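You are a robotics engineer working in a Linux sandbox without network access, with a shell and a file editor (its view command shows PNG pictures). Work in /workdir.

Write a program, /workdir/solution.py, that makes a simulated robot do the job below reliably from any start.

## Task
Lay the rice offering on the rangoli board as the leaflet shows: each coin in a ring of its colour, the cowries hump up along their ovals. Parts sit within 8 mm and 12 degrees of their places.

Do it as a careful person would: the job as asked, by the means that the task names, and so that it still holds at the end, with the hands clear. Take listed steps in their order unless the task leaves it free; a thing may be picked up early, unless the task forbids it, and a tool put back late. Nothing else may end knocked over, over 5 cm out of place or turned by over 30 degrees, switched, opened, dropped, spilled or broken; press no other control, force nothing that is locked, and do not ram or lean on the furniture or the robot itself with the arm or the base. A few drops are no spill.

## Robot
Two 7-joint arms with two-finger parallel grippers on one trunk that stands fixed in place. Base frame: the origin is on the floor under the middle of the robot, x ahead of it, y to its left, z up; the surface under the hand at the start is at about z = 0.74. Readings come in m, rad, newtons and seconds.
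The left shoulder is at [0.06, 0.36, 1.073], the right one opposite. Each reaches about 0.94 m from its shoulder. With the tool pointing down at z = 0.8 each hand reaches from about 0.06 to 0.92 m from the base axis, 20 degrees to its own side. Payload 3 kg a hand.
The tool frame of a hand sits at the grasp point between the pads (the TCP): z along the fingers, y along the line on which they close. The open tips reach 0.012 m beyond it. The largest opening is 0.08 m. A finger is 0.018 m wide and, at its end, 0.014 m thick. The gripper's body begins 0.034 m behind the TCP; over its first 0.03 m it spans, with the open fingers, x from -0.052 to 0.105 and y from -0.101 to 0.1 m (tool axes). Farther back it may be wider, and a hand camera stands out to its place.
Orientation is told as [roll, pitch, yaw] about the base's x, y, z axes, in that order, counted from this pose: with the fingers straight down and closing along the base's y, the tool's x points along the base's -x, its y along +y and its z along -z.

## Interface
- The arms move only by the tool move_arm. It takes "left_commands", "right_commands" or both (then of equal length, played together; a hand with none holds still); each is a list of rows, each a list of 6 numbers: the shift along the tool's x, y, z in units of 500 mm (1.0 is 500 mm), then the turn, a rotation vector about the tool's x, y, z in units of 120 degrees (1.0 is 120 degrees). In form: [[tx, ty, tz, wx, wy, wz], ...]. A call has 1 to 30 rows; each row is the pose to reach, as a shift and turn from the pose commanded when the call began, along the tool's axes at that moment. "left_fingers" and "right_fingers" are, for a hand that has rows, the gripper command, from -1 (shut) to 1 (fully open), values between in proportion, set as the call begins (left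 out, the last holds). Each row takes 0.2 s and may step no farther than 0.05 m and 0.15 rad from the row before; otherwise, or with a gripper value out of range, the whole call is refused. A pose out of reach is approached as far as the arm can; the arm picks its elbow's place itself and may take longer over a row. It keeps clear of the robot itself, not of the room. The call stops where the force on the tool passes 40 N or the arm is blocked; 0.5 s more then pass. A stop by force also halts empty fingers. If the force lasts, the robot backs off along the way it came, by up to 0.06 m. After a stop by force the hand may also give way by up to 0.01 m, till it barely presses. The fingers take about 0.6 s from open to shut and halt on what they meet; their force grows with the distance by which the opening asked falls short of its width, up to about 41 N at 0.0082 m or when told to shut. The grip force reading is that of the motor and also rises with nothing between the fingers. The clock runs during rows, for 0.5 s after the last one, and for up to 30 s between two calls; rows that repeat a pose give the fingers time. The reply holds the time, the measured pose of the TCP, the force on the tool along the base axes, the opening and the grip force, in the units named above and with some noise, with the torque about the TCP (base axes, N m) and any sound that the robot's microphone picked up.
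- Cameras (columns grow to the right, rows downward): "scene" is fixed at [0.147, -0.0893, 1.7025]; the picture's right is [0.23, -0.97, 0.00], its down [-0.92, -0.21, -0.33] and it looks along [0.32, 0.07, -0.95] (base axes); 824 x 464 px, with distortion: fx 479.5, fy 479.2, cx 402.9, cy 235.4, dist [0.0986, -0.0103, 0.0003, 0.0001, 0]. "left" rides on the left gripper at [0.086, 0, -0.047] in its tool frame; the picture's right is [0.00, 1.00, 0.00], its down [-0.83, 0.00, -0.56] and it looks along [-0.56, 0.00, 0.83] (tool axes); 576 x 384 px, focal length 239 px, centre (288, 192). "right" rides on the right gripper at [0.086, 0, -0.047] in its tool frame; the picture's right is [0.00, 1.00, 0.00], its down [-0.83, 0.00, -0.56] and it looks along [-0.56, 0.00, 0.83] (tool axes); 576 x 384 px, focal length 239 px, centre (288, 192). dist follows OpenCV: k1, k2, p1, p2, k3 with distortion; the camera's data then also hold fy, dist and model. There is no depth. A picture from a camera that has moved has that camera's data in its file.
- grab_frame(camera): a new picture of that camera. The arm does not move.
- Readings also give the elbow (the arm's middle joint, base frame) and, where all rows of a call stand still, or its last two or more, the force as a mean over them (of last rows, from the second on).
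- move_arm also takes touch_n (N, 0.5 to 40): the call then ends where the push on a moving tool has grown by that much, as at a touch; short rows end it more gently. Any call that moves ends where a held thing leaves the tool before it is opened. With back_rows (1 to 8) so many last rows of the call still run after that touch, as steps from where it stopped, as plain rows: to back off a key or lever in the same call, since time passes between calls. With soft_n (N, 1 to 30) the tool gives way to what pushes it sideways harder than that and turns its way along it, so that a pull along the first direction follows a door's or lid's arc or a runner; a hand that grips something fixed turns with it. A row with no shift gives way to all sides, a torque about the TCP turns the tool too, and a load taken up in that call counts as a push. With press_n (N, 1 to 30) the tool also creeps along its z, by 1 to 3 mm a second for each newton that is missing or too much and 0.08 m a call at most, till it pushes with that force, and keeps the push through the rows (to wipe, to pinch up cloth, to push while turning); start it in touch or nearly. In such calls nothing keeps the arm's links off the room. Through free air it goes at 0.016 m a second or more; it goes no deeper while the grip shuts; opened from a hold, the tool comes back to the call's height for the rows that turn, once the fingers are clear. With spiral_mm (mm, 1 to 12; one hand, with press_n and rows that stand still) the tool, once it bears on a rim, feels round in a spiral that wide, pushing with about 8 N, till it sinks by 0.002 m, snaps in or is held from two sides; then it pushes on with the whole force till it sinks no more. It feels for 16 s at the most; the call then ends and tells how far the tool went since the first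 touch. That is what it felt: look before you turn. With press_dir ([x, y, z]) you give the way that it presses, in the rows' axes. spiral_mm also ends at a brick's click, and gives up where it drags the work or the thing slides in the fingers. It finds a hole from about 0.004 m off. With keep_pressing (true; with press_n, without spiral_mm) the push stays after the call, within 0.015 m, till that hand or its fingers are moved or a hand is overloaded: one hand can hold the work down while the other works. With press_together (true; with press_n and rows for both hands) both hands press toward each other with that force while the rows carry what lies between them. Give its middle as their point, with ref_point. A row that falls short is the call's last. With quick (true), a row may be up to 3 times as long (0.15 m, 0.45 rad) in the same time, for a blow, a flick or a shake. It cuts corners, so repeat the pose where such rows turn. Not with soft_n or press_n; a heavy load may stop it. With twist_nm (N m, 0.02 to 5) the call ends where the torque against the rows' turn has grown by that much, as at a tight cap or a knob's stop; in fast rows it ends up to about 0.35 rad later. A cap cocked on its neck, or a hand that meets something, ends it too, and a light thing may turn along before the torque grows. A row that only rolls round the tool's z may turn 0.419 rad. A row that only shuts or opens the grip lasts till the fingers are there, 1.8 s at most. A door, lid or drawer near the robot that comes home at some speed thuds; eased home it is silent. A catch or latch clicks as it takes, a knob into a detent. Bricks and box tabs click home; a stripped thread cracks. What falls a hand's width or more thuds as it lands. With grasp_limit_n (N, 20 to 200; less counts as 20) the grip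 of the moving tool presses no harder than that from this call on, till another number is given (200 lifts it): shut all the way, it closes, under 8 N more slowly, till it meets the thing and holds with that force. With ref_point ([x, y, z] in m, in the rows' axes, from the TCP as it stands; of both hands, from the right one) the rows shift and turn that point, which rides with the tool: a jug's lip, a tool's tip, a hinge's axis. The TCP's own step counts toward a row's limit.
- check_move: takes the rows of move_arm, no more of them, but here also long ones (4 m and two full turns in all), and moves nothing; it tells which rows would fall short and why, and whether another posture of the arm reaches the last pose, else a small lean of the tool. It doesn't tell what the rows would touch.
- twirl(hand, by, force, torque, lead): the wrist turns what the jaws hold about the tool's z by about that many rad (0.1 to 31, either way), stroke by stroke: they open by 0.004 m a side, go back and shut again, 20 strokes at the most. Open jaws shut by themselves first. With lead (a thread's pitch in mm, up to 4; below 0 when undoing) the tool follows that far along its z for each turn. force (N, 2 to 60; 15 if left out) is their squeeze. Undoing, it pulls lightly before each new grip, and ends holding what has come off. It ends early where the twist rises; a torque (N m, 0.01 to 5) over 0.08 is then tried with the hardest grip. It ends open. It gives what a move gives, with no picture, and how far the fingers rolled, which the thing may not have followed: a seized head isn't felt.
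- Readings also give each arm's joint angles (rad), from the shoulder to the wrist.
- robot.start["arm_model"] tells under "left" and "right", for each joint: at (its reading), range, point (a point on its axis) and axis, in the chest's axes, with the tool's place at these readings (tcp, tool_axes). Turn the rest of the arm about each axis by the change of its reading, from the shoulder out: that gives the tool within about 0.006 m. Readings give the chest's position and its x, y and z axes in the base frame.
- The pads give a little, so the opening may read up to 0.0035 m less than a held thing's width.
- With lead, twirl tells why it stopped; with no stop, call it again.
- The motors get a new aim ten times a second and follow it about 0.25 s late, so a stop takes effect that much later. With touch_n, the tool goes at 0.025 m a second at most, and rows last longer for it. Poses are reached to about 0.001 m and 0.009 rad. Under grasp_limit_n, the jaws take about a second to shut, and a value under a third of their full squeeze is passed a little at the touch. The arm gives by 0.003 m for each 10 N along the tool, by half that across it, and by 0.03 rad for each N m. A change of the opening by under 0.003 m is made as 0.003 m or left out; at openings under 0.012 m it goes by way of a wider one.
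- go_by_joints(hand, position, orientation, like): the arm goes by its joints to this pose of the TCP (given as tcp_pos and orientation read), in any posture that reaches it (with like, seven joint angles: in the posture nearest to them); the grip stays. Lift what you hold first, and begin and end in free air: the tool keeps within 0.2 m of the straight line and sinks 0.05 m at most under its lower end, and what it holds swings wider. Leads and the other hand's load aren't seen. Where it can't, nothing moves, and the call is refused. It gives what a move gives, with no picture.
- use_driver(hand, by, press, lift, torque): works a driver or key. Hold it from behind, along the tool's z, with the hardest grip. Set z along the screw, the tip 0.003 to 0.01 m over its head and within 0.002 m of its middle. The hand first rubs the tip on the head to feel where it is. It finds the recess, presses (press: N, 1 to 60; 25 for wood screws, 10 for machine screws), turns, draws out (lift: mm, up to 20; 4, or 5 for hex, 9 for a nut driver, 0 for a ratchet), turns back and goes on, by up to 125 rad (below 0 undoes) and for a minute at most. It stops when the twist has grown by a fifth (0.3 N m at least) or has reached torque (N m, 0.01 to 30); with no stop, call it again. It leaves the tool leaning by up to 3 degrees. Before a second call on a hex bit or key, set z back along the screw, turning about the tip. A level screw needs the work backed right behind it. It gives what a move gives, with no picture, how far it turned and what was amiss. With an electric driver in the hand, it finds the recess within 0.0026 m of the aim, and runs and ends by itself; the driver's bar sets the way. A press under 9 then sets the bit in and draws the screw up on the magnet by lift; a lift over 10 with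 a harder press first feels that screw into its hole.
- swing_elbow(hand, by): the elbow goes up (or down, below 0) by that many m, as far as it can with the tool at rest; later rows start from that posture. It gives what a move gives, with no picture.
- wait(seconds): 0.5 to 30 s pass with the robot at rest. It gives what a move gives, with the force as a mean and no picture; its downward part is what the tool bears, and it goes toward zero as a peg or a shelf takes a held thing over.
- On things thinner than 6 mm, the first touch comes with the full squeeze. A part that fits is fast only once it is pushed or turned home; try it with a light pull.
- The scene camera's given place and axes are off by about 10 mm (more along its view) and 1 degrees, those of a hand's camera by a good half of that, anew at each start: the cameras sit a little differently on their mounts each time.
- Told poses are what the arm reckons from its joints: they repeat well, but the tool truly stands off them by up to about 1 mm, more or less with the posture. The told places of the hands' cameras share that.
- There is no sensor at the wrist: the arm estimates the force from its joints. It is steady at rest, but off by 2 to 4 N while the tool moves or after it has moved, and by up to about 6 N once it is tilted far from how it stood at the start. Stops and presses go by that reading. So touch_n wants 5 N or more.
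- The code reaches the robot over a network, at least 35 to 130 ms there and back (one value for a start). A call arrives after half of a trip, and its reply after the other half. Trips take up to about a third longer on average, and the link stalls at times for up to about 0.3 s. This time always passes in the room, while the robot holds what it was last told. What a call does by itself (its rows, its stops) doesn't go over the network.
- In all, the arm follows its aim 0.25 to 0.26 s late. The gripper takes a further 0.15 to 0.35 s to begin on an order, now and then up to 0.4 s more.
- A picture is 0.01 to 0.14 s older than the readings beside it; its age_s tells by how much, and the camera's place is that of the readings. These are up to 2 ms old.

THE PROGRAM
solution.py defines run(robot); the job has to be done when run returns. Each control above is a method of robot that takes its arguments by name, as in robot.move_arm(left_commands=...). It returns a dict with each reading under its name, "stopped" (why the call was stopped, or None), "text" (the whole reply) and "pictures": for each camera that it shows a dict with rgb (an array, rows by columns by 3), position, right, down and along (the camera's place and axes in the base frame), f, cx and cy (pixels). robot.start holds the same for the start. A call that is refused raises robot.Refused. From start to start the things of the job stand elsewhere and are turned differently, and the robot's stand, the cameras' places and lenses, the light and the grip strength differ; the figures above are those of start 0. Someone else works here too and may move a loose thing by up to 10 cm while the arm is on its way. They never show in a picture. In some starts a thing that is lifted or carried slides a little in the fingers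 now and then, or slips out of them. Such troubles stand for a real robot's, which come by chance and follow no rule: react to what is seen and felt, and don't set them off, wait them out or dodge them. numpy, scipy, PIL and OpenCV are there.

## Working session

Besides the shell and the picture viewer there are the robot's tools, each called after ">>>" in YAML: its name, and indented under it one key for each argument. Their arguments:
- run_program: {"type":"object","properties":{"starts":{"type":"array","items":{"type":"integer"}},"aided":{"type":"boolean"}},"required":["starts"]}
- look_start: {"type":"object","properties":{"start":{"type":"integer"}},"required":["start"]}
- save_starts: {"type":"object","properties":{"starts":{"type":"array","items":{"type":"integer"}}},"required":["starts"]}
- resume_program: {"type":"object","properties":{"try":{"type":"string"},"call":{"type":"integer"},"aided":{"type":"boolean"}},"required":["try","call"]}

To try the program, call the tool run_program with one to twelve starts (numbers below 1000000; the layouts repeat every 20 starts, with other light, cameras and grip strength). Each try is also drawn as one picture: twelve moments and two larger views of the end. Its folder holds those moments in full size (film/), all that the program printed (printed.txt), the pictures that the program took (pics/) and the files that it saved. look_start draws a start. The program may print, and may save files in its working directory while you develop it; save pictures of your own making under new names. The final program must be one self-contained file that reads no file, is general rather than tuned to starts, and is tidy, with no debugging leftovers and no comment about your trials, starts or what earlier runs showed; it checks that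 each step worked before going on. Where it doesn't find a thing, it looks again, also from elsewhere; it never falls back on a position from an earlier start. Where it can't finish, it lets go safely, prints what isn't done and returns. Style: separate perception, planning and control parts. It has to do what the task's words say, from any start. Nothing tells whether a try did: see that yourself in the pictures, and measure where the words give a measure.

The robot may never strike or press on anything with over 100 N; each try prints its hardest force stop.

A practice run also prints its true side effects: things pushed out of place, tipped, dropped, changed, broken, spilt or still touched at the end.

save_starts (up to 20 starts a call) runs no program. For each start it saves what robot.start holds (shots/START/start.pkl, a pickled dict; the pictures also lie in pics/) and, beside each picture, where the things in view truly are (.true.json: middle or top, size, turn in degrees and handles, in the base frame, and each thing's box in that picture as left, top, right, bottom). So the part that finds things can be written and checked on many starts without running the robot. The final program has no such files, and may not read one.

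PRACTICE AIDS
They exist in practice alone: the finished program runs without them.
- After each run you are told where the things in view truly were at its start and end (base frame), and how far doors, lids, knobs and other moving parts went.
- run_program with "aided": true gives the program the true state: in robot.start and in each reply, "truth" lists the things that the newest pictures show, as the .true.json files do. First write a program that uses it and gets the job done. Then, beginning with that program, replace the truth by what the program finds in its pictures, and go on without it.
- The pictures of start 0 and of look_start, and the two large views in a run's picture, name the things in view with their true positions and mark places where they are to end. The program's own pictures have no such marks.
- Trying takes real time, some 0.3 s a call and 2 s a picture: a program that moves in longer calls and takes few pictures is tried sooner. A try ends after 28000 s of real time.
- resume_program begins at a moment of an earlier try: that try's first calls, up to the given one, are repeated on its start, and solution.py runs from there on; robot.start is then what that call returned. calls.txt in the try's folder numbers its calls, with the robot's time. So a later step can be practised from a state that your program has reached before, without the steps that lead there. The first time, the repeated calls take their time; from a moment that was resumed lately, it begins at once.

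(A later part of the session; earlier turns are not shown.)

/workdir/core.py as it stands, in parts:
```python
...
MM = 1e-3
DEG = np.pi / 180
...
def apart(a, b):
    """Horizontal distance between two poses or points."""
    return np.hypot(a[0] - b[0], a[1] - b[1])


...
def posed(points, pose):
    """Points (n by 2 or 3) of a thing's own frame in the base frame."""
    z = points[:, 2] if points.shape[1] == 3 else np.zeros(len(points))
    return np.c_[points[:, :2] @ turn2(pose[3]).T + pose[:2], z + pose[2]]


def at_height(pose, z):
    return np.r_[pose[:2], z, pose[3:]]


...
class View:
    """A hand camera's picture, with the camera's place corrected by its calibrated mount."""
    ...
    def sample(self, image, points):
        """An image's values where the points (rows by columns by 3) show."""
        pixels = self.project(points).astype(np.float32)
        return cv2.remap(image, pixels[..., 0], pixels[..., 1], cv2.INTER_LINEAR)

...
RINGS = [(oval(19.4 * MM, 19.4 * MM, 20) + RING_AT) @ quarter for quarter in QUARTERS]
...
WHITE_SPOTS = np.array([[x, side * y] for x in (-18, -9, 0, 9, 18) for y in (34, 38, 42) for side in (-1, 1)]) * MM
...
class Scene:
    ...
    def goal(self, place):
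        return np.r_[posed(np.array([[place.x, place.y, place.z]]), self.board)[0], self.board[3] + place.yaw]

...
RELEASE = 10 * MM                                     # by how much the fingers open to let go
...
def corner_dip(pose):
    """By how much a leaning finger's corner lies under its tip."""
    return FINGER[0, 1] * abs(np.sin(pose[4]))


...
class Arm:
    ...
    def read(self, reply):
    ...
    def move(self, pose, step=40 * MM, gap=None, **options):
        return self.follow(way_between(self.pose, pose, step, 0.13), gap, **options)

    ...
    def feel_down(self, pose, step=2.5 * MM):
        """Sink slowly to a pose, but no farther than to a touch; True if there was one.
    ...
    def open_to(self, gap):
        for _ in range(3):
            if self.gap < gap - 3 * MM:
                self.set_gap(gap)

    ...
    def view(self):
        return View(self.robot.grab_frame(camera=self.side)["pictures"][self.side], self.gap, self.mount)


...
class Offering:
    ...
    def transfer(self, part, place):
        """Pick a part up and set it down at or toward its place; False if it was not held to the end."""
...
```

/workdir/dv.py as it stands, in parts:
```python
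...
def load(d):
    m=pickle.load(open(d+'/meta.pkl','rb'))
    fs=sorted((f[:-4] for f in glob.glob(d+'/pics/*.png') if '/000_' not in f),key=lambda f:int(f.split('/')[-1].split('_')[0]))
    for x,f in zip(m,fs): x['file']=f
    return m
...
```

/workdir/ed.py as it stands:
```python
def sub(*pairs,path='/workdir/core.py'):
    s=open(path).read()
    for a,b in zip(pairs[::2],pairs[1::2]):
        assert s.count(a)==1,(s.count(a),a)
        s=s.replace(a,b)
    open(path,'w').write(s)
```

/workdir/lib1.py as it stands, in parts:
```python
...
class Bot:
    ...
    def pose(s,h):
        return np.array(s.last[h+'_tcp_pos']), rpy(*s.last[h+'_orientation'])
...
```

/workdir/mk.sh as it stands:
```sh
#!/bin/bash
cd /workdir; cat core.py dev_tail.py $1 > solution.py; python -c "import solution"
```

```bash
cd /workdir; sed -n '/== near gold/,/== far silver/p' runs/040_start133/log.txt | cut -c1-150; python - <<'E'
import glob,re,numpy as np
S=[]
for d in sorted(glob.glob('runs/040_*')+glob.glob('runs/027_*')+glob.glob('runs/03[145]_*')):
    try: L=open(d+'/log.txt').read()
    except: continue
    x=np.array([(float(a),float(b)) for a,b in re.findall(r'board share ([\d.]+) shift ([\d.]+)',L)])
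    if not len(x): continue
    g=x[x[:,0]>.5]
    print(d[5:],len(x),len(g),np.round(np.percentile(g[:,1],[50,90,100]),1), 'low share',[tuple(v) for v in x[x[:,0]<=.5].tolist()][:6])
E
```

```text
 101 == near gold coin (501.9 84.3 760.4 -97)
 104    fit inspect #44 gold coin (494.2 265.5 754.4 93) 1.37 | err 0.2 0.5 z754
 105    fit inspect #46 gold coin (493.5 264.7 754.4 93) 1.36 | err -0.5 -0.3 z754
 105    tri z 753.1 mismatch 0.1
 105   inspect True (493.8 265.1 754.4 93) | err -0.2 0.1 z754
 105   plan left (493.8 265.1 752.9 45) (501.9 84.3 760.8 35) open 46 cost 1.0 
 113   pick True (493.7 264.5 752.9 45) gap 30.7 18.3N
 117    board share 0.85 shift 0.6
 117   carry True (502.7 84.4 779.0 36) gap 30.7 18.1N
 121   put (502.0 84.0 760.7 35) gap 40.7
 124    board share 0.97 shift 2.5
 124    fit check #58 gold coin (501.6 84.5 760.4 83) 1.17 | err -1.4 0.5 z760
 124   accept [0.3 0. ]
 124 == far silver coin (665.3 -124.0 760.4 -97)
027_start100 27 27 [1.  1.6 1.7] low share []
027_start101 30 30 [0.8 2.1 2.2] low share []
027_start102 29 27 [0.8 1.7 2.1] low share [(0.43, 1.7), (0.49, 1.8)]
027_start103 34 33 [1.4 1.7 2.1] low share [(0.47, 1.6)]
027_start104 31 31 [1.8 2.7 3. ] low share []
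027_start105 29 29 [0.9 1.8 2. ] low share []
027_start106 29 29 [0.5 2.  2.2] low share []
027_start107 27 27 [0.5 0.9 1.1] low share []
027_start108 28 28 [1.2 1.7 1.8] low share []
027_start109 27 25 [0.8 2.8 3.3] low share [(0.47, 1.7), (0.5, 3.0)]
031_start115 9 9 [0.5 0.8 1.1] low share []
034_start120 8 8 [0.8 1.2 1.5] low share []
034_start121 8 8 [1.6 2.  2. ] low share []
034_start122 8 8 [1.  1.4 1.5] low share []
034_start123 24 24 [1.1 1.7 1.9] low share []
034_start124 18 18 [2.  2.3 2.5] low share []
034_start125 17 17 [0.9 1.1 1.2] low share []
035_start120 23 23 [1.4 2.9 3.8] low share []
035_start121 19 19 [2.  2.5 3.4] low share []
035_start122 21 21 [1.3 1.4 1.7] low share []
040_start126 27 26 [1.3 1.8 2.2] low share [(0.5, 1.2)]
040_start127 28 28 [0.6 1.  1.2] low share []
040_start128 19 19 [0.9 2.3 2.6] low share []
040_start129 27 26 [0.8 2.2 2.5] low share [(0.42, 1.0)]
040_start130 29 29 [0.8 1.  1.1] low share []
040_start131 27 26 [1.1 1.8 2.3] low share [(0.44, 2.4)]
040_start132 30 30 [0.9 3.1 3.5] low share []
040_start133 27 24 [2.7 3.5 3.8] low share [(0.47, 3.9), (0.44, 2.1), (0.5, 2.1)]
040_start134 27 26 [0.6 2.6 2.6] low share [(0.44, 2.5)]
040_start135 27 25 [0.5 1.2 1.5] low share [(0.5, 0.7), (0.5, 0.4)]
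```

```bash
cd /workdir; python - <<'E'
import glob,pickle,numpy as np
for d in sorted(glob.glob('runs/040_*')+glob.glob('runs/027_*')):
    m=pickle.load(open(d+'/meta.pkl','rb')); last={}; out=[]
    for x in m:
        for t in x['truth'] or []:
            if t['kind'] in('board','shell tray','flower tray'):
                p=np.r_[t['centre'][:2],t['yaw']]; k=t['kind']
                if k in last and (np.hypot(*(p-last[k])[:2])>.0004 or abs(p[2]-last[k][2])>.6): out.append('%s #%d %s %s %.1fmm %.1f°'%(k[:5],x['call'],x['hand'][0],x['tag'],np.hypot(*(p-last[k])[:2])*1e3,p[2]-last[k][2]))
                last[k]=p
    print(d[5:],out)
E
python - <<'E'
import pickle
m=pickle.load(open('/workdir/runs/040_start133/meta.pkl','rb')); print(m[12]['truth'][0])
E
```

```text
027_start100 []
027_start101 []
027_start102 []
027_start103 ['shell #105 l carry 1.0mm 0.0°']
027_start104 ['board #106 r carry 1.0mm 0.0°', 'board #111 r check 1.0mm 0.0°']
027_start105 []
027_start106 []
027_start107 []
027_start108 []
027_start109 []
040_start126 ['board #59 l check 1.0mm 0.0°']
040_start127 []
040_start128 ['board #12 r calibrate_camera 50.9mm 1.0°']
040_start129 []
040_start130 []
040_start131 ['board #76 l check 1.0mm 0.0°']
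040_start132 []
040_start133 ['board #58 l check 2.8mm 0.0°']
040_start134 []
040_start135 ['board #93 l check 1.0mm 0.0°']
{'name': 'painted rangoli board', 'centre': [0.584, -0.02, 0.75], 'size': [0.25, 0.25, 0.02], 'yaw': -97.0, 'tilt': 0, 'foot_top_z': [0.74, 0.76], 'kind': 'board'}
```

```bash
cd /workdir; python - <<'E'
import glob,pickle,numpy as np
n=0
for d in sorted(glob.glob('runs/0[1-4]*')):
    try: m=pickle.load(open(d+'/meta.pkl','rb'))
    except Exception: continue
    if not m or not isinstance(m[0],dict) or 'tag' not in m[0]: continue
    last={}; out=[]; n+=1
    for x in m:
        for t in x.get('truth') or []:
            if t.get('kind') in('board','shell tray','flower tray','leaflet'):
                p=np.r_[t['centre'][:2],t['yaw']]; k=t['kind']
                if k in last and (np.hypot(*(p-last[k])[:2])>.004 or abs(p[2]-last[k][2])>2.6): out.append('%s #%d %s %s (%.0f %.0f)mm %.1f°'%(k[:5],x['call'],x['hand'][0],x['tag'],*(p-last[k])[:2]*1e3,p[2]-last[k][2]))
                last[k]=p
    if out: print(d[5:],out)
print(n)
E
cat ds.py | head -30
```

```text
020_start65 ['board #11 r calibrate_camera (-98 -15)mm 0.0°']
021_start74 ['board #144 l carry (1 -5)mm 2.0°']
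022_start81 ['shell #187 l survey (-17 3)mm 11.0°', 'shell #199 l survey (27 -5)mm -17.0°', 'shell #223 l survey (-27 5)mm 18.0°', 'shell #247 l survey (24 -4)mm -16.0°', 'shell #272 l survey (-26 5)mm 17.0°']
024_start91 ['board #11 r calibrate_camera (-79 -1)mm 0.0°']
024_start93 ['shell #998 l survey (-4 0)mm 0.0°']
028_start115 ['board #303 l carry (0 -4)mm 0.0°', 'flowe #584 r survey (2 -4)mm -2.0°']
032_start115 ['shell #78 l survey (40 3)mm 4.0°', 'shell #92 l survey (45 -23)mm 0.0°', 'shell #145 l survey (-1 5)mm 2.0°']
040_start128 ['board #12 r calibrate_camera (-48 -17)mm 1.0°']
89
import pickle,glob,json,cv2,numpy as np
KIND={'gold':'gold','silver':'silver','cowrie':'cowrie','stool':'stool','betel':'leaf','cup':'cup','blossom':'blossom','board':'board','shell tray':'tray1','flower tray':'tray2','leaflet':'leaflet'}
def kind(t): return [v for k,v in KIND.items() if k in t['name']][0]
def pic(p):
    c=json.load(open(p+'.json')); c={k:(np.array(v) if isinstance(v,list) else v) for k,v in c.items()}
    c['rgb']=cv2.imread(p+'.png')[:,:,::-1].copy(); return c
def load(d):
    m=pickle.load(open(d+'/meta.pkl','rb'))
    fs=sorted((f[:-4] for f in glob.glob(d+'/pics/*.png') if '/000_' not in f),key=lambda f:int(f.split('/')[-1].split('_')[0]))
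    for x,f in zip(m,fs):
        x['file']=f
        for t in x.get('truth') or []: t['kind']=kind(t)
    return m[:len(fs)]
RUNS=sorted(glob.glob('/workdir/runs/01[67]_*'))
def sheet(ims,n,path,scale=1):
    ims=list(ims); ims+=[np.zeros_like(ims[0])]*(-len(ims)%n)
    a=np.vstack([np.hstack(ims[i:i+n]) for i in range(0,len(ims),n)])
    if scale!=1: a=cv2.resize(a,None,fx=scale,fy=scale,interpolation=cv2.INTER_AREA)
    cv2.imwrite(path,a[:,:,::-1] if a.ndim==3 else a)
def samples(tags,kinds=None,runs=None):
    """(meta, view, truth thing, true pose in the arm's frame) for the thing that the picture is about"""
    from p2 import View,rad
    cal=pickle.load(open('/workdir/cal.pkl','rb'))
    for d in runs or RUNS:
        m=load(d); B0=[t for t in m[0]['truth'] if t['kind']=='board'][0]
        for x in m:
            if x['tag'] not in tags: continue
            k=KIND.get(x.get('name'))
            if kinds and k not in kinds: continue
            mount,b=cal[d,x['hand']]; off=b[:2]-B0['centre'][:2]; x['off']=off; x['run']=d; x['board']=b
```

```bash
cd /workdir; python - <<'E'
from ed import sub
sub(
'''def paint_colour(views, board, spots):
    return np.median([np.median(view.sample(view.rgb, posed(spots, board)[None])[0], 0) for view in views], 0)


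def orient_board(views, board):
    """The board's pose turned by quarters so that the gold rings lie toward its -x."""
    colours = [paint_colour(views, board, ring) + 6 for ring in RINGS]
    yellow = np.array([np.log(green / blue) for _, green, blue in colours])
    quarter = np.argmax(np.roll(yellow, -1) + np.roll(yellow, -2))
    return np.r_[board[:3], board[3] + quarter * np.pi / 2]
''','''def paint_colour(views, board, spots):
    """The colour of these spots of the board, as far as they are in view."""
    points = posed(spots, board)[None]
    shown = np.vstack([view.sample(view.rgb, points)[view.sample(view.clear, points) > 0.99] for view in views])
    return np.median(shown, 0) if len(shown) else np.full(3, np.nan)


def orient_board(views, board):
    """The board's pose turned by quarters so that the gold rings lie toward its -x; None unless they stand out."""
    colours = [paint_colour(views, board, ring) + 6 for ring in RINGS]
    yellow = np.array([np.log(green / blue) for _, green, blue in colours])
    for quarter in range(4):
        rings = np.roll(yellow, -quarter)
        if rings[[1, 2]].min() > rings[[0, 3]].max() + 0.2:
            return np.r_[board[:3], board[3] + quarter * np.pi / 2]
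    return None
''',
'''        if share < 0.5:
            return False
        scene.board = orient_board(views[:-1], board)
        arm.mount, arm.white = mount, paint_colour(views[:-1], scene.board, WHITE_SPOTS)
''','''        board = orient_board(views[:-1], board)
        if share < 0.5 or board is None or apart(board, scene.board) > 25 * MM:
            return False
        scene.board, arm.mount, arm.white = board, mount, paint_colour(views[:-1], board, WHITE_SPOTS)
''',
'''        False if the board does not show as expected."""''','''        False if the board does not show clearly and where it is expected."""''',
'''        put[2] = max(put[2], goal[2] + 0.4 * MM + corner_dip(put))
''','''        put[2] = max(put[2], goal[2] + 1.2 * MM + corner_dip(put))   # fingers that touch would drag it as they open
''',
'''        arm.feel_down(transfer.put, 2 * MM)
        arm.open_to(transfer.grip.width + RELEASE)
''','''        if arm.feel_down(transfer.put, 2 * MM):
            arm.ease_off()
        arm.open_to(transfer.grip.width + RELEASE)
''',
'''            arm.move(at_height(arm.pose, arm.pose[2] + 0.4 * MM))
        elif''','''            arm.ease_off()
        elif''',
'''    def set_gap(self, gap, limit=20, rows=1):
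''','''    def ease_off(self):
        """Rise just enough to end a touch."""
        self.move(at_height(self.pose, self.pose[2] + 0.4 * MM))

    def set_gap(self, gap, limit=20, rows=1):
''')
sub('would drag it as they open','would drag the support')
E
cat > t40.py <<'E'
import glob,pickle,json,numpy as np,cv2,sys
from core import *
def pic(p):
    c=json.load(open(p+'.json')); c['rgb']=cv2.imread(p+'.png')[:,:,::-1].copy(); return c
for d in sorted(glob.glob('runs/040_*')+glob.glob('runs/027_*')+glob.glob('runs/020_*')+glob.glob('runs/022_*')+glob.glob('runs/034_*')+glob.glob('runs/028_*')):
    m=pickle.load(open(d+'/meta.pkl','rb'))
    fs=sorted((f[:-4] for f in glob.glob(d+'/pics/*.png') if '/000_' not in f),key=lambda f:int(f.split('/')[-1].split('_')[0]))
    o=[]
    for hand in('right','left'):
        idx=[i for i,x in enumerate(m) if x['tag']=='calibrate_camera' and x['hand']==hand][-4:]
        nxt=[x for x in m[idx[-1]+1:] if x['hand']==hand]
        if not nxt: continue
        mount,white,board=nxt[0]['mount'],nxt[0]['white'],m[idx[-1]+1]['board']
        views=[View(pic(fs[i]),m[i]['gap'],mount) for i in idx[:3]]
        b=orient_board(views,board)
        if b is None: o.append('NONE'); continue
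        y=np.array([np.log((c[1]+6)/(c[2]+6)) for c in (paint_colour(views,b,r) for r in RINGS)])
        w=paint_colour(views,b,WHITE_SPOTS)
        o.append('%s %.2f q%.0f dw %s off %.0f'%(hand[0],y[[1,2]].min()-y[[0,3]].max(),(b[3]-board[3])/DEG,np.round(np.log(w/white),2),1e3*apart(board,m[idx[0]]['board'])))
    print(d[5:],*o)
E
python t40.py
```

```text
020_start61 r 0.71 q0 dw [0.02 0.02 0.02] off 6 l 0.74 q0 dw [0.03 0.03 0.02] off 2
020_start62 r 0.70 q0 dw [-0.   -0.01 -0.  ] off 7 l 0.78 q0 dw [ 0.  0. -0.] off 3
020_start63 r 0.76 q0 dw [-0.  0.  0.] off 5 l 0.75 q0 dw [-0.01 -0.01 -0.02] off 3
020_start64 r 0.75 q0 dw [-0.01 -0.01 -0.02] off 8 l 0.75 q0 dw [-0.   -0.01 -0.  ] off 1
020_start65 r 0.71 q0 dw [0. 0. 0.] off 4 l 0.84 q0 dw [-0.   -0.01 -0.01] off 2
020_start67 r 0.77 q0 dw [0. 0. 0.] off 6 l 0.77 q0 dw [-0.01 -0.    0.  ] off 2
020_start68 r 0.78 q0 dw [-0.01 -0.01 -0.01] off 5 l 0.77 q0 dw [-0.  0.  0.] off 0
020_start69 r 0.78 q0 dw [0.02 0.02 0.02] off 10 l 0.80 q0 dw [-0.   -0.01 -0.01] off 2
020_start70 r 0.77 q0 dw [0. 0. 0.] off 6 l 0.66 q0 dw [0. 0. 0.] off 1
020_start71 r 0.73 q0 dw [0. 0. 0.] off 3 l 0.76 q0 dw [0. 0. 0.] off 1
020_start72 r 0.75 q0 dw [-0.01 -0.01 -0.01] off 4 l 0.82 q0 dw [ 0.  0. -0.] off 2
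020_start73 r 0.73 q0 dw [0. 0. 0.] off 9 l 0.73 q0 dw [ 0. -0. -0.] off 2
022_start78 r 0.77 q0 dw [0. 0. 0.] off 7 l 0.76 q0 dw [-0.01 -0.   -0.  ] off 2
022_start79 r 0.73 q0 dw [ 0.   -0.   -0.01] off 6 l 0.79 q0 dw [-0.02 -0.02 -0.02] off 2
022_start80 r 0.76 q0 dw [0.02 0.04 0.05] off 10 l 0.79 q0 dw [-0.    0.    0.01] off 1
022_start81 r 0.72 q0 dw [0. 0. 0.] off 10 l 0.83 q0 dw [0. 0. 0.] off 1
022_start82 r 0.74 q0 dw [0.01 0.01 0.01] off 4 l 0.78 q0 dw [0.01 0.01 0.02] off 3
022_start83 r 0.73 q0 dw [-0.01 -0.01 -0.  ] off 6 l 0.73 q0 dw [0. 0. 0.] off 2
022_start84 r 0.75 q0 dw [0. 0. 0.] off 3 l 0.76 q0 dw [0. 0. 0.] off 3
022_start85 r 0.70 q0 dw [0. 0. 0.] off 8 l 0.80 q0 dw [0.   0.   0.01] off 2
022_start86 r 0.71 q0 dw [0.03 0.03 0.03] off 9 l 0.77 q0 dw [ 0.  0. -0.] off 0
022_start87 r 0.75 q0 dw [-0.   -0.   -0.01] off 8 l 0.79 q0 dw [0. 0. 0.] off 1
022_start88 r 0.78 q0 dw [-0.01 -0.03 -0.02] off 6 l 0.79 q0 dw [0.   0.01 0.01] off 2
022_start89 r 0.80 q0 dw [0. 0. 0.] off 3 l 0.72 q0 dw [0. 0. 0.] off 1
027_start100 r 0.73 q0 dw [-0.01 -0.   -0.  ] off 3 l 0.75 q0 dw [0.   0.01 0.01] off 2
027_start101 r 0.77 q0 dw [ 0.  0. -0.] off 10 l 0.69 q0 dw [-0.03 -0.02 -0.02] off 2
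027_start102 r 0.81 q0 dw [0. 0. 0.] off 4 l 0.76 q0 dw [0.01 0.01 0.  ] off 2
027_start103 r 0.73 q0 dw [0. 0. 0.] off 6 l 0.75 q0 dw [ 0.  0. -0.] off 2
027_start104 r 0.77 q0 dw [0.02 0.02 0.03] off 2 l 0.69 q0 dw [ 0. -0.  0.] off 2
027_start105 r 0.76 q0 dw [0. 0. 0.] off 8 l 0.72 q0 dw [-0.01 -0.01 -0.01] off 2
027_start106 r 0.72 q0 dw [0.01 0.01 0.01] off 5 l 0.75 q0 dw [-0.02 -0.02 -0.02] off 1
027_start107 r 0.74 q0 dw [ 0. -0. -0.] off 5 l 0.68 q0 dw [0. 0. 0.] off 1
027_start108 r 0.73 q0 dw [ 0.   -0.   -0.01] off 11 l 0.77 q0 dw [0. 0. 0.] off 2
027_start109 r 0.70 q0 dw [0. 0. 0.] off 4 l 0.78 q0 dw [-0.01 -0.01 -0.01] off 2
028_start110 r 0.73 q0 dw [0. 0. 0.] off 4 l 0.79 q0 dw [ 0.01 -0.01 -0.03] off 2
028_start111 r 0.76 q0 dw [-0.01 -0.01 -0.02] off 3 l 0.76 q0 dw [0. 0. 0.] off 2
028_start112 r 0.73 q0 dw [0.01 0.01 0.01] off 1 l 0.75 q0 dw [-0.03 -0.03 -0.04] off 2
028_start113 r 0.74 q0 dw [0.   0.   0.03] off 6 l 0.76 q0 dw [ 0.   -0.02 -0.02] off 2
028_start114 r 0.75 q0 dw [-0.01 -0.01 -0.01] off 10 l 0.78 q0 dw [-0.02 -0.02 -0.02] off 2
028_start115 r 0.71 q0 dw [0.01 0.01 0.02] off 2 l 0.74 q0 dw [0.   0.01 0.01] off 2
034_start120 r 0.71 q0 dw [-0.01 -0.02 -0.01] off 11 l 0.76 q0 dw [-0.02 -0.02 -0.01] off 1
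034_start121 r 0.76 q0 dw [0. 0. 0.] off 6 l 0.87 q0 dw [0. 0. 0.] off 2
034_start122 r 0.79 q0 dw [0.01 0.01 0.01] off 2 l 0.78 q0 dw [0. 0. 0.] off 2
034_start123 r 0.79 q0 dw [-0.01 -0.02 -0.02] off 1 l 0.87 q0 dw [0.01 0.01 0.  ] off 1
034_start124 r 0.77 q0 dw [ 0. -0. -0.] off 3
034_start125 r 0.78 q0 dw [0.02 0.02 0.03] off 10
040_start126 r 0.72 q0 dw [-0.   -0.01 -0.01] off 2 l 0.88 q0 dw [0. 0. 0.] off 2
040_start127 r 0.79 q0 dw [0. 0. 0.] off 3 l 0.84 q0 dw [0.   0.01 0.02] off 0
040_start128 r 0.67 q90 dw [0.44 1.53 1.09] off 52 l 0.69 q0 dw [ 0.    0.   -0.01] off 2
040_start129 r 0.82 q0 dw [-0.   -0.01 -0.01] off 10 l 0.84 q0 dw [0.   0.   0.01] off 2
040_start130 r 0.78 q0 dw [-0.01 -0.01 -0.  ] off 3 l 0.85 q0 dw [0. 0. 0.] off 1
040_start131 r 0.78 q0 dw [0. 0. 0.] off 4 l 0.78 q0 dw [0. 0. 0.] off 2
040_start132 r 0.74 q0 dw [0. 0. 0.] off 8 l 0.74 q0 dw [0.01 0.01 0.01] off 3
040_start133 r 0.73 q0 dw [0. 0. 0.] off 1 l 0.75 q0 dw [-0.01 -0.01 -0.01] off 1
040_start134 r 0.78 q0 dw [-0.01 -0.01 -0.02] off 4 l 0.86 q0 dw [0. 0. 0.] off 2
040_start135 r 0.76 q0 dw [0.04 0.04 0.05] off 2 l 0.78 q0 dw [0.02 0.02 0.02] off 0
```

```bash
cd /workdir; awk 'length>120{print FILENAME":"NR": "$0}' core.py; ./mk.sh; cp core.py v/core_041.py
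```

```text
(no output)
```

>>> run_program:
  starts: [128,65,136,137,138,139,140,141,142,143]
  aided: true

```text
start 128: the program ran to its end; ended at 484 s after 260 calls; force stops 0; side effects: none; picture: runs/041_start128/film.png
truly, at the start (base frame, m): painted rangoli board middle [0.646, 0.025, 0.75], turned -86.0 degrees; large gold coin middle [0.532, 0.307, 0.755], turned -84.0 degrees; large gold coin middle [0.635, 0.317, 0.755], turned -84.0 degrees; large silver coin middle [0.687, 0.323, 0.755], turned -84.0 degrees; large silver coin middle [0.583, 0.312, 0.755], turned -84.0 degrees; large money cowrie middle [0.539, 0.236, 0.753], turned -84.0 degrees; large money cowrie middle [0.591, 0.24, 0.753], turned 96.0 degrees; large money cowrie middle [0.642, 0.246, 0.753], turned -84.0 degrees; large money cowrie middle [0.694, 0.251, 0.753], turned 96.0 degrees; double jasmine blossom middle [0.531, -0.277, 0.753], turned -79.0 degrees; double jasmine blossom middle [0.54, -0.324, 0.753], turned -79.0 degrees; oblong brass stool middle [0.673, -0.243, 0.76], turned -79.0 degrees; narrow betel leaf middle [0.602, -0.256, 0.754], turned -79.0 degrees; heaped rice cup middle [0.521, -0.224, 0.759], turned -79.0 degrees; coin and shell tray middle [0.613, 0.279, 0.747], turned -84.0 degrees; leaf and flower tray middle [0.607, -0.256, 0.748], turned -79.0 degrees
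truly, at the end (base frame, m): painted rangoli board middle [0.646, 0.025, 0.75], turned -86.0 degrees; large gold coin middle [0.547, 0.111, 0.761], turned -86.0 degrees; large gold coin middle [0.732, 0.126, 0.761], turned -130.0 degrees; large silver coin middle [0.747, -0.062, 0.761], turned -41.0 degrees; large silver coin middle [0.56, -0.075, 0.761], turned -86.0 degrees; large money cowrie middle [0.548, 0.018, 0.769], turned -86.0 degrees; large money cowrie middle [0.654, -0.075, 0.769], turned -175.0 degrees; large money cowrie middle [0.639, 0.123, 0.769], turned 4.0 degrees; large money cowrie middle [0.746, 0.032, 0.769], turned 93.0 degrees; double jasmine blossom middle [0.65, -0.011, 0.799], turned -131.0 degrees; double jasmine blossom middle [0.644, 0.064, 0.799], turned -132.0 degrees; oblong brass stool middle [0.647, 0.028, 0.775], turned -86.0 degrees; narrow betel leaf middle [0.648, 0.022, 0.787], turned -85.0 degrees; heaped rice cup middle [0.647, 0.027, 0.806], turned -86.0 degrees; leaf and flower tray middle [0.607, -0.256, 0.748], turned -79.0 degrees
The offering is laid.

start 65: the program ran to its end; ended at 641 s after 312 calls; force stops 0; side effects: none; picture: runs/041_start65/film.png
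truly, at the start (base frame, m): painted rangoli board middle [0.58, -0.034, 0.75], turned -88.0 degrees; large gold coin middle [0.487, 0.266, 0.755], turned -90.0 degrees; large gold coin middle [0.591, 0.266, 0.755], turned -90.0 degrees; large silver coin middle [0.643, 0.266, 0.755], turned -90.0 degrees; large silver coin middle [0.539, 0.266, 0.755], turned -90.0 degrees; large money cowrie middle [0.487, 0.195, 0.753], turned -90.0 degrees; large money cowrie middle [0.539, 0.194, 0.753], turned 90.0 degrees; large money cowrie middle [0.591, 0.195, 0.753], turned -90.0 degrees; large money cowrie middle [0.643, 0.194, 0.753], turned 90.0 degrees; double jasmine blossom middle [0.5, -0.299, 0.753], turned -96.0 degrees; double jasmine blossom middle [0.494, -0.347, 0.753], turned -96.0 degrees; oblong brass stool middle [0.646, -0.31, 0.76], turned -96.0 degrees; narrow betel leaf middle [0.574, -0.301, 0.754], turned -96.0 degrees; heaped rice cup middle [0.506, -0.246, 0.759], turned -96.0 degrees; leaf and flower tray middle [0.578, -0.302, 0.748], turned -96.0 degrees; coin and shell tray middle [0.565, 0.23, 0.747], turned -90.0 degrees
truly, at the end (base frame, m): painted rangoli board middle [0.58, -0.034, 0.75], turned -88.0 degrees; large gold coin middle [0.485, 0.058, 0.761], turned -88.0 degrees; large gold coin middle [0.672, 0.062, 0.761], turned -88.0 degrees; large silver coin middle [0.677, -0.124, 0.761], turned -43.0 degrees; large silver coin middle [0.49, -0.131, 0.761], turned -89.0 degrees; large money cowrie middle [0.48, -0.036, 0.769], turned -89.0 degrees; large money cowrie middle [0.576, 0.066, 0.769], turned 1.0 degrees; large money cowrie middle [0.581, -0.133, 0.768], turned -178.0 degrees; large money cowrie middle [0.68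, -0.031, 0.769], turned 92.0 degrees; double jasmine blossom middle [0.58, -0.07, 0.799], turned -133.0 degrees; double jasmine blossom middle [0.579, 0.007, 0.799], turned -134.0 degrees; oblong brass stool middle [0.58, -0.031, 0.775], turned -89.0 degrees; narrow betel leaf middle [0.58, -0.036, 0.787], turned -89.0 degrees; heaped rice cup middle [0.58, -0.032, 0.806], turned -162.0 degrees; leaf and flower tray middle [0.578, -0.302, 0.748], turned -96.0 degrees; coin and shell tray middle [0.565, 0.23, 0.747], turned -90.0 degrees
The offering is laid.

start 136: the program ran to its end; ended at 497 s after 264 calls; force stops 0; side effects: none; picture: runs/041_start136/film.png
truly, at the start (base frame, m): painted rangoli board middle [0.487, -0.028, 0.75], turned -89.0 degrees; large gold coin middle [0.418, 0.271, 0.755], turned -97.0 degrees; large gold coin middle [0.521, 0.259, 0.755], turned -97.0 degrees; large silver coin middle [0.573, 0.253, 0.755], turned -97.0 degrees; large silver coin middle [0.47, 0.265, 0.755], turned -97.0 degrees; large money cowrie middle [0.41, 0.199, 0.753], turned -97.0 degrees; large money cowrie middle [0.461, 0.193, 0.753], turned 83.0 degrees; large money cowrie middle [0.513, 0.188, 0.753], turned -97.0 degrees; large money cowrie middle [0.565, 0.181, 0.753], turned 83.0 degrees; double jasmine blossom middle [0.39, -0.289, 0.753], turned -88.0 degrees; double jasmine blossom middle [0.392, -0.337, 0.753], turned -88.0 degrees; oblong brass stool middle [0.536, -0.278, 0.76], turned -88.0 degrees; narrow betel leaf middle [0.464, -0.28, 0.754], turned -88.0 degrees; heaped rice cup middle [0.388, -0.235, 0.759], turned -88.0 degrees; leaf and flower tray middle [0.468, -0.28, 0.748], turned -88.0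 degrees; coin and shell tray middle [0.491, 0.226, 0.747], turned -97.0 degrees
truly, at the end (base frame, m): painted rangoli board middle [0.487, -0.028, 0.75], turned -89.0 degrees; large gold coin middle [0.392, 0.064, 0.761], turned -89.0 degrees; large gold coin middle [0.579, 0.067, 0.761], turned -89.0 degrees; large silver coin middle [0.582, -0.12, 0.761], turned -89.0 degrees; large silver coin middle [0.395, -0.123, 0.761], turned -89.0 degrees; large money cowrie middle [0.388, -0.029, 0.769], turned -91.0 degrees; large money cowrie middle [0.486, 0.075, 0.769], turned -6.0 degrees; large money cowrie middle [0.489, -0.128, 0.769], turned -178.0 degrees; large money cowrie middle [0.586, -0.027, 0.769], turned 91.0 degrees; double jasmine blossom middle [0.487, -0.067, 0.799], turned -46.0 degrees; double jasmine blossom middle [0.487, 0.01, 0.799], turned -91.0 degrees; oblong brass stool middle [0.487, -0.027, 0.775], turned -89.0 degrees; narrow betel leaf middle [0.489, -0.033, 0.787], turned -89.0 degrees; heaped rice cup middle [0.487, -0.028, 0.806], turned -90.0 degrees; leaf and flower tray middle [0.468, -0.28, 0.748], turned -88.0 degrees; coin and shell tray middle [0.491, 0.226, 0.747], turned -97.0 degrees
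The offering is laid.

start 137: the program ran to its end; ended at 565 s after 296 calls; force stops 0; side effects: none; picture: runs/041_start137/film.png
truly, at the start (base frame, m): painted rangoli board middle [0.503, -0.02, 0.75], turned -86.0 degrees; large gold coin middle [0.385, 0.262, 0.755], turned -83.0 degrees; large gold coin middle [0.488, 0.276, 0.755], turned -83.0 degrees; large silver coin middle [0.54, 0.282, 0.755], turned -83.0 degrees; large silver coin middle [0.437, 0.269, 0.755], turned -83.0 degrees; large money cowrie middle [0.394, 0.191, 0.753], turned -83.0 degrees; large money cowrie middle [0.446, 0.197, 0.753], turned 97.0 degrees; large money cowrie middle [0.497, 0.205, 0.753], turned -83.0 degrees; large money cowrie middle [0.549, 0.211, 0.753], turned 97.0 degrees; double jasmine blossom middle [0.384, -0.308, 0.753], turned -88.0 degrees; double jasmine blossom middle [0.386, -0.356, 0.753], turned -88.0 degrees; oblong brass stool middle [0.53, -0.296, 0.76], turned -88.0 degrees; narrow betel leaf middle [0.457, -0.299, 0.754], turned -88.0 degrees; heaped rice cup middle [0.382, -0.254, 0.759], turned -88.0 degrees; leaf and flower tray middle [0.462, -0.299, 0.748], turned -88.0 degrees; coin and shell tray middle [0.467, 0.237, 0.747], turned -83.0 degrees
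truly, at the end (base frame, m): painted rangoli board middle [0.503, -0.02, 0.75], turned -86.0 degrees; large gold coin middle [0.401, 0.068, 0.761], turned -86.0 degrees; large gold coin middle [0.589, 0.079, 0.761], turned -86.0 degrees; large silver coin middle [0.6, -0.109, 0.761], turned -42.0 degrees; large silver coin middle [0.412, -0.119, 0.761], turned -86.0 degrees; large money cowrie middle [0.403, -0.024, 0.769], turned -88.0 degrees; large money cowrie middle [0.507, -0.12, 0.769], turned -176.0 degrees; large money cowrie middle [0.494, 0.079, 0.769], turned 3.0 degrees; large money cowrie middle [0.6, -0.015, 0.768], turned 94.0 degrees; double jasmine blossom middle [0.505, -0.06, 0.799], turned -131.0 degrees; double jasmine blossom middle [0.501, 0.018, 0.799], turned -177.0 degrees; oblong brass stool middle [0.503, -0.019, 0.775], turned -87.0 degrees; narrow betel leaf middle [0.505, -0.023, 0.787], turned -86.0 degrees; heaped rice cup middle [0.505, -0.02, 0.806], turned -87.0 degrees; leaf and flower tray middle [0.462, -0.299, 0.748], turned -88.0 degrees; coin and shell tray middle [0.467, 0.237, 0.747], turned -83.0 degrees
The offering is laid.

start 138: the program ran to its end; ended at 464 s after 252 calls; force stops 0; side effects: none; picture: runs/041_start138/film.png
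truly, at the start (base frame, m): painted rangoli board middle [0.575, -0.011, 0.75], turned -91.0 degrees; large gold coin middle [0.465, 0.262, 0.755], turned -87.0 degrees; large gold coin middle [0.569, 0.268, 0.755], turned -87.0 degrees; large silver coin middle [0.621, 0.271, 0.755], turned -87.0 degrees; large silver coin middle [0.517, 0.265, 0.755], turned -87.0 degrees; large money cowrie middle [0.469, 0.191, 0.753], turned -87.0 degrees; large money cowrie middle [0.521, 0.193, 0.753], turned 93.0 degrees; large money cowrie middle [0.573, 0.197, 0.753], turned -87.0 degrees; large money cowrie middle [0.625, 0.199, 0.753], turned 93.0 degrees; double jasmine blossom middle [0.481, -0.292, 0.753], turned -104.0 degrees; double jasmine blossom middle [0.469, -0.338, 0.753], turned -104.0 degrees; oblong brass stool middle [0.624, -0.322, 0.76], turned -104.0 degrees; narrow betel leaf middle [0.554, -0.304, 0.754], turned -104.0 degrees; heaped rice cup middle [0.494, -0.239, 0.759], turned -104.0 degrees; leaf and flower tray middle [0.558, -0.305, 0.748], turned -104.0 degrees; coin and shell tray middle [0.545, 0.231, 0.747], turned -87.0 degrees
truly, at the end (base frame, m): painted rangoli board middle [0.575, -0.011, 0.75], turned -91.0 degrees; large gold coin middle [0.484, 0.085, 0.761], turned -91.0 degrees; large gold coin middle [0.672, 0.081, 0.761], turned -45.0 degrees; large silver coin middle [0.668, -0.106, 0.761], turned -46.0 degrees; large silver coin middle [0.48, -0.101, 0.761], turned -91.0 degrees; large money cowrie middle [0.476, -0.009, 0.769], turned -92.0 degrees; large money cowrie middle [0.579, 0.089, 0.769], turned -179.0 degrees; large money cowrie middle [0.575, -0.11, 0.769], turned -1.0 degrees; large money cowrie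 middle [0.674, -0.013, 0.769], turned 90.0 degrees; double jasmine blossom middle [0.576, -0.049, 0.799], turned -136.0 degrees; double jasmine blossom middle [0.576, 0.028, 0.799], turned -92.0 degrees; oblong brass stool middle [0.576, -0.008, 0.775], turned -91.0 degrees; narrow betel leaf middle [0.576, -0.014, 0.787], turned -91.0 degrees; heaped rice cup middle [0.576, -0.01, 0.806], turned -91.0 degrees; leaf and flower tray middle [0.558, -0.305, 0.748], turned -104.0 degrees; coin and shell tray middle [0.545, 0.231, 0.747], turned -87.0 degrees
The offering is laid.

start 139: the program ran to its end; ended at 535 s after 287 calls; force stops 0; side effects: none; picture: runs/041_start139/film.png
truly, at the start (base frame, m): painted rangoli board middle [0.486, -0.111, 0.75], turned -91.0 degrees; large gold coin middle [0.371, 0.168, 0.755], turned -92.0 degrees; large gold coin middle [0.474, 0.164, 0.755], turned -92.0 degrees; large silver coin middle [0.526, 0.162, 0.755], turned -92.0 degrees; large silver coin middle [0.422, 0.166, 0.755], turned -92.0 degrees; large money cowrie middle [0.368, 0.096, 0.753], turned -92.0 degrees; large money cowrie middle [0.42, 0.093, 0.753], turned 88.0 degrees; large money cowrie middle [0.472, 0.092, 0.753], turned -92.0 degrees; large money cowrie middle [0.524, 0.089, 0.753], turned 88.0 degrees; double jasmine blossom middle [0.392, -0.369, 0.753], turned -103.0 degrees; double jasmine blossom middle [0.381, -0.416, 0.753], turned -103.0 degrees; oblong brass stool middle [0.536, -0.397, 0.76], turned -103.0 degrees; narrow betel leaf middle [0.466, -0.38, 0.754], turned -103.0 degrees; heaped rice cup middle [0.405, -0.317, 0.759], turned -103.0 degrees; coin and shell tray middle [0.447, 0.129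, 0.747], turned -92.0 degrees; leaf and flower tray middle [0.47, -0.381, 0.748], turned -103.0 degrees
truly, at the end (base frame, m): painted rangoli board middle [0.486, -0.111, 0.75], turned -91.0 degrees; large gold coin middle [0.393, -0.019, 0.761], turned -91.0 degrees; large gold coin middle [0.58, -0.02, 0.761], turned -91.0 degrees; large silver coin middle [0.578, -0.208, 0.761], turned -90.0 degrees; large silver coin middle [0.393, -0.204, 0.761], turned -91.0 degrees; large money cowrie middle [0.385, -0.111, 0.769], turned -91.0 degrees; large money cowrie middle [0.485, -0.013, 0.769], turned 179.0 degrees; large money cowrie middle [0.484, -0.213, 0.769], turned 0.0 degrees; large money cowrie middle [0.585, -0.112, 0.769], turned 90.0 degrees; double jasmine blossom middle [0.485, -0.152, 0.799], turned -134.0 degrees; double jasmine blossom middle [0.487, -0.076, 0.799], turned -91.0 degrees; oblong brass stool middle [0.486, -0.113, 0.775], turned -90.0 degrees; narrow betel leaf middle [0.487, -0.12, 0.787], turned -90.0 degrees; heaped rice cup middle [0.486, -0.113, 0.806], turned -91.0 degrees; leaf and flower tray middle [0.47, -0.381, 0.748], turned -103.0 degrees; coin and shell tray middle [0.447, 0.129, 0.747], turned -92.0 degrees
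The offering is laid.

start 140: the program ran to its end; ended at 705 s after 334 calls; force stops 1, the hardest at 40 N; side effects: none; picture: runs/041_start140/film.png
truly, at the start (base frame, m): painted rangoli board middle [0.559, -0.031, 0.75], turned -90.0 degrees; large gold coin middle [0.451, 0.263, 0.755], turned -91.0 degrees; large gold coin middle [0.555, 0.261, 0.755], turned -91.0 degrees; large silver coin middle [0.607, 0.26, 0.755], turned -91.0 degrees; large silver coin middle [0.503, 0.262, 0.755], turned -91.0 degrees; large money cowrie middle [0.45, 0.192, 0.753], turned -91.0 degrees; large money cowrie middle [0.502, 0.19, 0.753], turned 89.0 degrees; large money cowrie middle [0.554, 0.189, 0.753], turned -91.0 degrees; large money cowrie middle [0.606, 0.187, 0.753], turned 89.0 degrees; double jasmine blossom middle [0.43, -0.302, 0.753], turned -87.0 degrees; double jasmine blossom middle [0.432, -0.35, 0.753], turned -87.0 degrees; oblong brass stool middle [0.575, -0.289, 0.76], turned -87.0 degrees; narrow betel leaf middle [0.503, -0.292, 0.754], turned -87.0 degrees; heaped rice cup middle [0.427, -0.248, 0.759], turned -87.0 degrees; coin and shell tray middle [0.528, 0.226, 0.747], turned -91.0 degrees; leaf and flower tray middle [0.508, -0.292, 0.748], turned -87.0 degrees
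truly, at the end (base frame, m): painted rangoli board middle [0.559, -0.031, 0.75], turned -90.0 degrees; large gold coin middle [0.464, 0.062, 0.761], turned -91.0 degrees; large gold coin middle [0.651, 0.062, 0.761], turned -90.0 degrees; large silver coin middle [0.653, -0.124, 0.761], turned -90.0 degrees; large silver coin middle [0.466, -0.125, 0.761], turned -90.0 degrees; large money cowrie middle [0.459, -0.03, 0.769], turned -90.0 degrees; large money cowrie middle [0.56, 0.068, 0.769], turned 0.0 degrees; large money cowrie middle [0.562, -0.131, 0.768], turned -179.0 degrees; large money cowrie middle [0.659, -0.029, 0.768], turned 91.0 degrees; double jasmine blossom middle [0.56, -0.068, 0.799], turned -49.0 degrees; double jasmine blossom middle [0.559, 0.008, 0.799], turned -44.0 degrees; oblong brass stool middle [0.559, -0.03, 0.775], turned -92.0 degrees; narrow betel leaf middle [0.56, -0.034, 0.787], turned -93.0 degrees; heaped rice cup middle [0.56, -0.031, 0.806], turned -90.0 degrees; leaf and flower tray middle [0.508, -0.292, 0.748], turned -87.0 degrees; coin and shell tray middle [0.528, 0.226, 0.747], turned -91.0 degrees
The offering is laid.

start 141: the program ran to its end; ended at 476 s after 260 calls; force stops 0; side effects: none; picture: runs/041_start141/film.png
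truly, at the start (base frame, m): painted rangoli board middle [0.541, -0.025, 0.75], turned -99.0 degrees; large gold coin middle [0.453, 0.268, 0.755], turned -90.0 degrees; large gold coin middle [0.557, 0.269, 0.755], turned -90.0 degrees; large silver coin middle [0.609, 0.269, 0.755], turned -90.0 degrees; large silver coin middle [0.505, 0.268, 0.755], turned -90.0 degrees; large money cowrie middle [0.454, 0.196, 0.753], turned -90.0 degrees; large money cowrie middle [0.506, 0.196, 0.753], turned 90.0 degrees; large money cowrie middle [0.558, 0.197, 0.753], turned -90.0 degrees; large money cowrie middle [0.61, 0.197, 0.753], turned 90.0 degrees; double jasmine blossom middle [0.417, -0.306, 0.753], turned -90.0 degrees; double jasmine blossom middle [0.417, -0.354, 0.753], turned -90.0 degrees; oblong brass stool middle [0.563, -0.299, 0.76], turned -90.0 degrees; narrow betel leaf middle [0.491, -0.299, 0.754], turned -90.0 degrees; heaped rice cup middle [0.417, -0.252, 0.759], turned -90.0 degrees; leaf and flower tray middle [0.495, -0.299, 0.748], turned -90.0 degrees; coin and shell tray middle [0.532, 0.233, 0.747], turned -90.0 degrees
truly, at the end (base frame, m): painted rangoli board middle [0.541, -0.025, 0.75], turned -99.0 degrees; large gold coin middle [0.464, 0.082, 0.761], turned -99.0 degrees; large gold coin middle [0.648, 0.052, 0.761], turned -99.0 degrees; large silver coin middle [0.617, -0.133, 0.761], turned -99.0 degrees; large silver coin middle [0.432, -0.102, 0.761], turned -94.0 degrees; large money cowrie middle [0.442, -0.008, 0.769], turned -99.0 degrees; large money cowrie middle [0.523, -0.122, 0.769], turned 170.0 degrees; large money cowrie middle [0.557, 0.073, 0.769], turned -9.0 degrees; large money cowrie middle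 [0.638, -0.039, 0.769], turned 78.0 degrees; double jasmine blossom middle [0.533, -0.063, 0.799], turned -55.0 degrees; double jasmine blossom middle [0.546, 0.012, 0.799], turned -100.0 degrees; oblong brass stool middle [0.54, -0.023, 0.775], turned -100.0 degrees; narrow betel leaf middle [0.539, -0.028, 0.787], turned -100.0 degrees; heaped rice cup middle [0.539, -0.026, 0.806], turned -100.0 degrees; leaf and flower tray middle [0.495, -0.299, 0.748], turned -90.0 degrees; coin and shell tray middle [0.532, 0.233, 0.747], turned -90.0 degrees
The offering is laid.

start 142: the program ran to its end; ended at 614 s after 316 calls; force stops 0; side effects: none; picture: runs/041_start142/film.png
truly, at the start (base frame, m): painted rangoli board middle [0.509, 0.001, 0.75], turned -89.0 degrees; large gold coin middle [0.377, 0.268, 0.755], turned -91.0 degrees; large gold coin middle [0.481, 0.266, 0.755], turned -91.0 degrees; large silver coin middle [0.533, 0.266, 0.755], turned -91.0 degrees; large silver coin middle [0.429, 0.267, 0.755], turned -91.0 degrees; large money cowrie middle [0.376, 0.197, 0.753], turned -91.0 degrees; large money cowrie middle [0.428, 0.195, 0.753], turned 89.0 degrees; large money cowrie middle [0.48, 0.195, 0.753], turned -91.0 degrees; large money cowrie middle [0.531, 0.193, 0.753], turned 89.0 degrees; double jasmine blossom middle [0.396, -0.256, 0.753], turned -103.0 degrees; double jasmine blossom middle [0.385, -0.303, 0.753], turned -103.0 degrees; oblong brass stool middle [0.54, -0.284, 0.76], turned -103.0 degrees; narrow betel leaf middle [0.469, -0.267, 0.754], turned -103.0 degrees; heaped rice cup middle [0.408, -0.204, 0.759], turned -103.0 degrees; leaf and flower tray middle [0.473, -0.268, 0.748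], turned -103.0 degrees; coin and shell tray middle [0.454, 0.231, 0.747], turned -91.0 degrees
truly, at the end (base frame, m): painted rangoli board middle [0.509, 0.001, 0.75], turned -89.0 degrees; large gold coin middle [0.414, 0.092, 0.761], turned -99.0 degrees; large gold coin middle [0.602, 0.095, 0.761], turned -134.0 degrees; large silver coin middle [0.604, -0.091, 0.761], turned -134.0 degrees; large silver coin middle [0.416, -0.095, 0.761], turned -90.0 degrees; large money cowrie middle [0.409, -0.001, 0.769], turned -89.0 degrees; large money cowrie middle [0.504, 0.101, 0.769], turned -180.0 degrees; large money cowrie middle [0.511, -0.099, 0.769], turned -179.0 degrees; large money cowrie middle [0.608, 0.002, 0.769], turned 92.0 degrees; double jasmine blossom middle [0.509, -0.039, 0.799], turned -44.0 degrees; double jasmine blossom middle [0.508, 0.035, 0.799], turned -90.0 degrees; oblong brass stool middle [0.51, 0.0, 0.775], turned -89.0 degrees; narrow betel leaf middle [0.507, -0.006, 0.787], turned -89.0 degrees; heaped rice cup middle [0.51, -0.001, 0.806], turned -89.0 degrees; leaf and flower tray middle [0.473, -0.268, 0.748], turned -103.0 degrees; coin and shell tray middle [0.454, 0.231, 0.747], turned -91.0 degrees
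The offering is laid.

start 143: the program ran to its end; ended at 475 s after 272 calls; force stops 0; side effects: none; picture: runs/041_start143/film.png
truly, at the start (base frame, m): painted rangoli board middle [0.502, 0.069, 0.75], turned -95.0 degrees; large gold coin middle [0.387, 0.366, 0.755], turned -90.0 degrees; large gold coin middle [0.491, 0.366, 0.755], turned -90.0 degrees; large silver coin middle [0.543, 0.366, 0.755], turned -90.0 degrees; large silver coin middle [0.439, 0.366, 0.755], turned -90.0 degrees; large money cowrie middle [0.387, 0.294, 0.753], turned -90.0 degrees; large money cowrie middle [0.439, 0.294, 0.753], turned 90.0 degrees; large money cowrie middle [0.491, 0.294, 0.753], turned -90.0 degrees; large money cowrie middle [0.543, 0.294, 0.753], turned 90.0 degrees; double jasmine blossom middle [0.378, -0.187, 0.753], turned -95.0 degrees; double jasmine blossom middle [0.373, -0.235, 0.753], turned -95.0 degrees; oblong brass stool middle [0.524, -0.195, 0.76], turned -95.0 degrees; narrow betel leaf middle [0.452, -0.188, 0.754], turned -95.0 degrees; heaped rice cup middle [0.383, -0.133, 0.759], turned -95.0 degrees; rice offering leaflet middle [0.758, 0.061, 0.873], turned -92.0 degrees; coin and shell tray middle [0.465, 0.33, 0.747], turned -90.0 degrees
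truly, at the end (base frame, m): painted rangoli board middle [0.502, 0.069, 0.75], turned -95.0 degrees; large gold coin middle [0.416, 0.169, 0.761], turned -95.0 degrees; large gold coin middle [0.604, 0.154, 0.761], turned -50.0 degrees; large silver coin middle [0.587, -0.032, 0.761], turned -50.0 degrees; large silver coin middle [0.401, -0.016, 0.761], turned -95.0 degrees; large money cowrie middle [0.403, 0.077, 0.769], turned -95.0 degrees; large money cowrie middle [0.509, 0.168, 0.769], turned 175.0 degrees; large money cowrie middle [0.492, -0.031, 0.769], turned -5.0 degrees; large money cowrie middle [0.6, 0.06, 0.769], turned 86.0 degrees; double jasmine blossom middle [0.5, 0.033, 0.799], turned -139.0 degrees; double jasmine blossom middle [0.507, 0.108, 0.799], turned -50.0 degrees; oblong brass stool middle [0.502, 0.067, 0.775], turned -95.0 degrees; narrow betel leaf middle [0.501, 0.063, 0.787], turned -95.0 degrees; heaped rice cup middle [0.503, 0.071, 0.806], turned -95.0 degrees; coin and shell tray middle [0.465, 0.33, 0.747], turned -90.0 degrees; leaf and flower tray middle [0.456, -0.188, 0.748], turned -95.0 degrees
The offering is laid.
```

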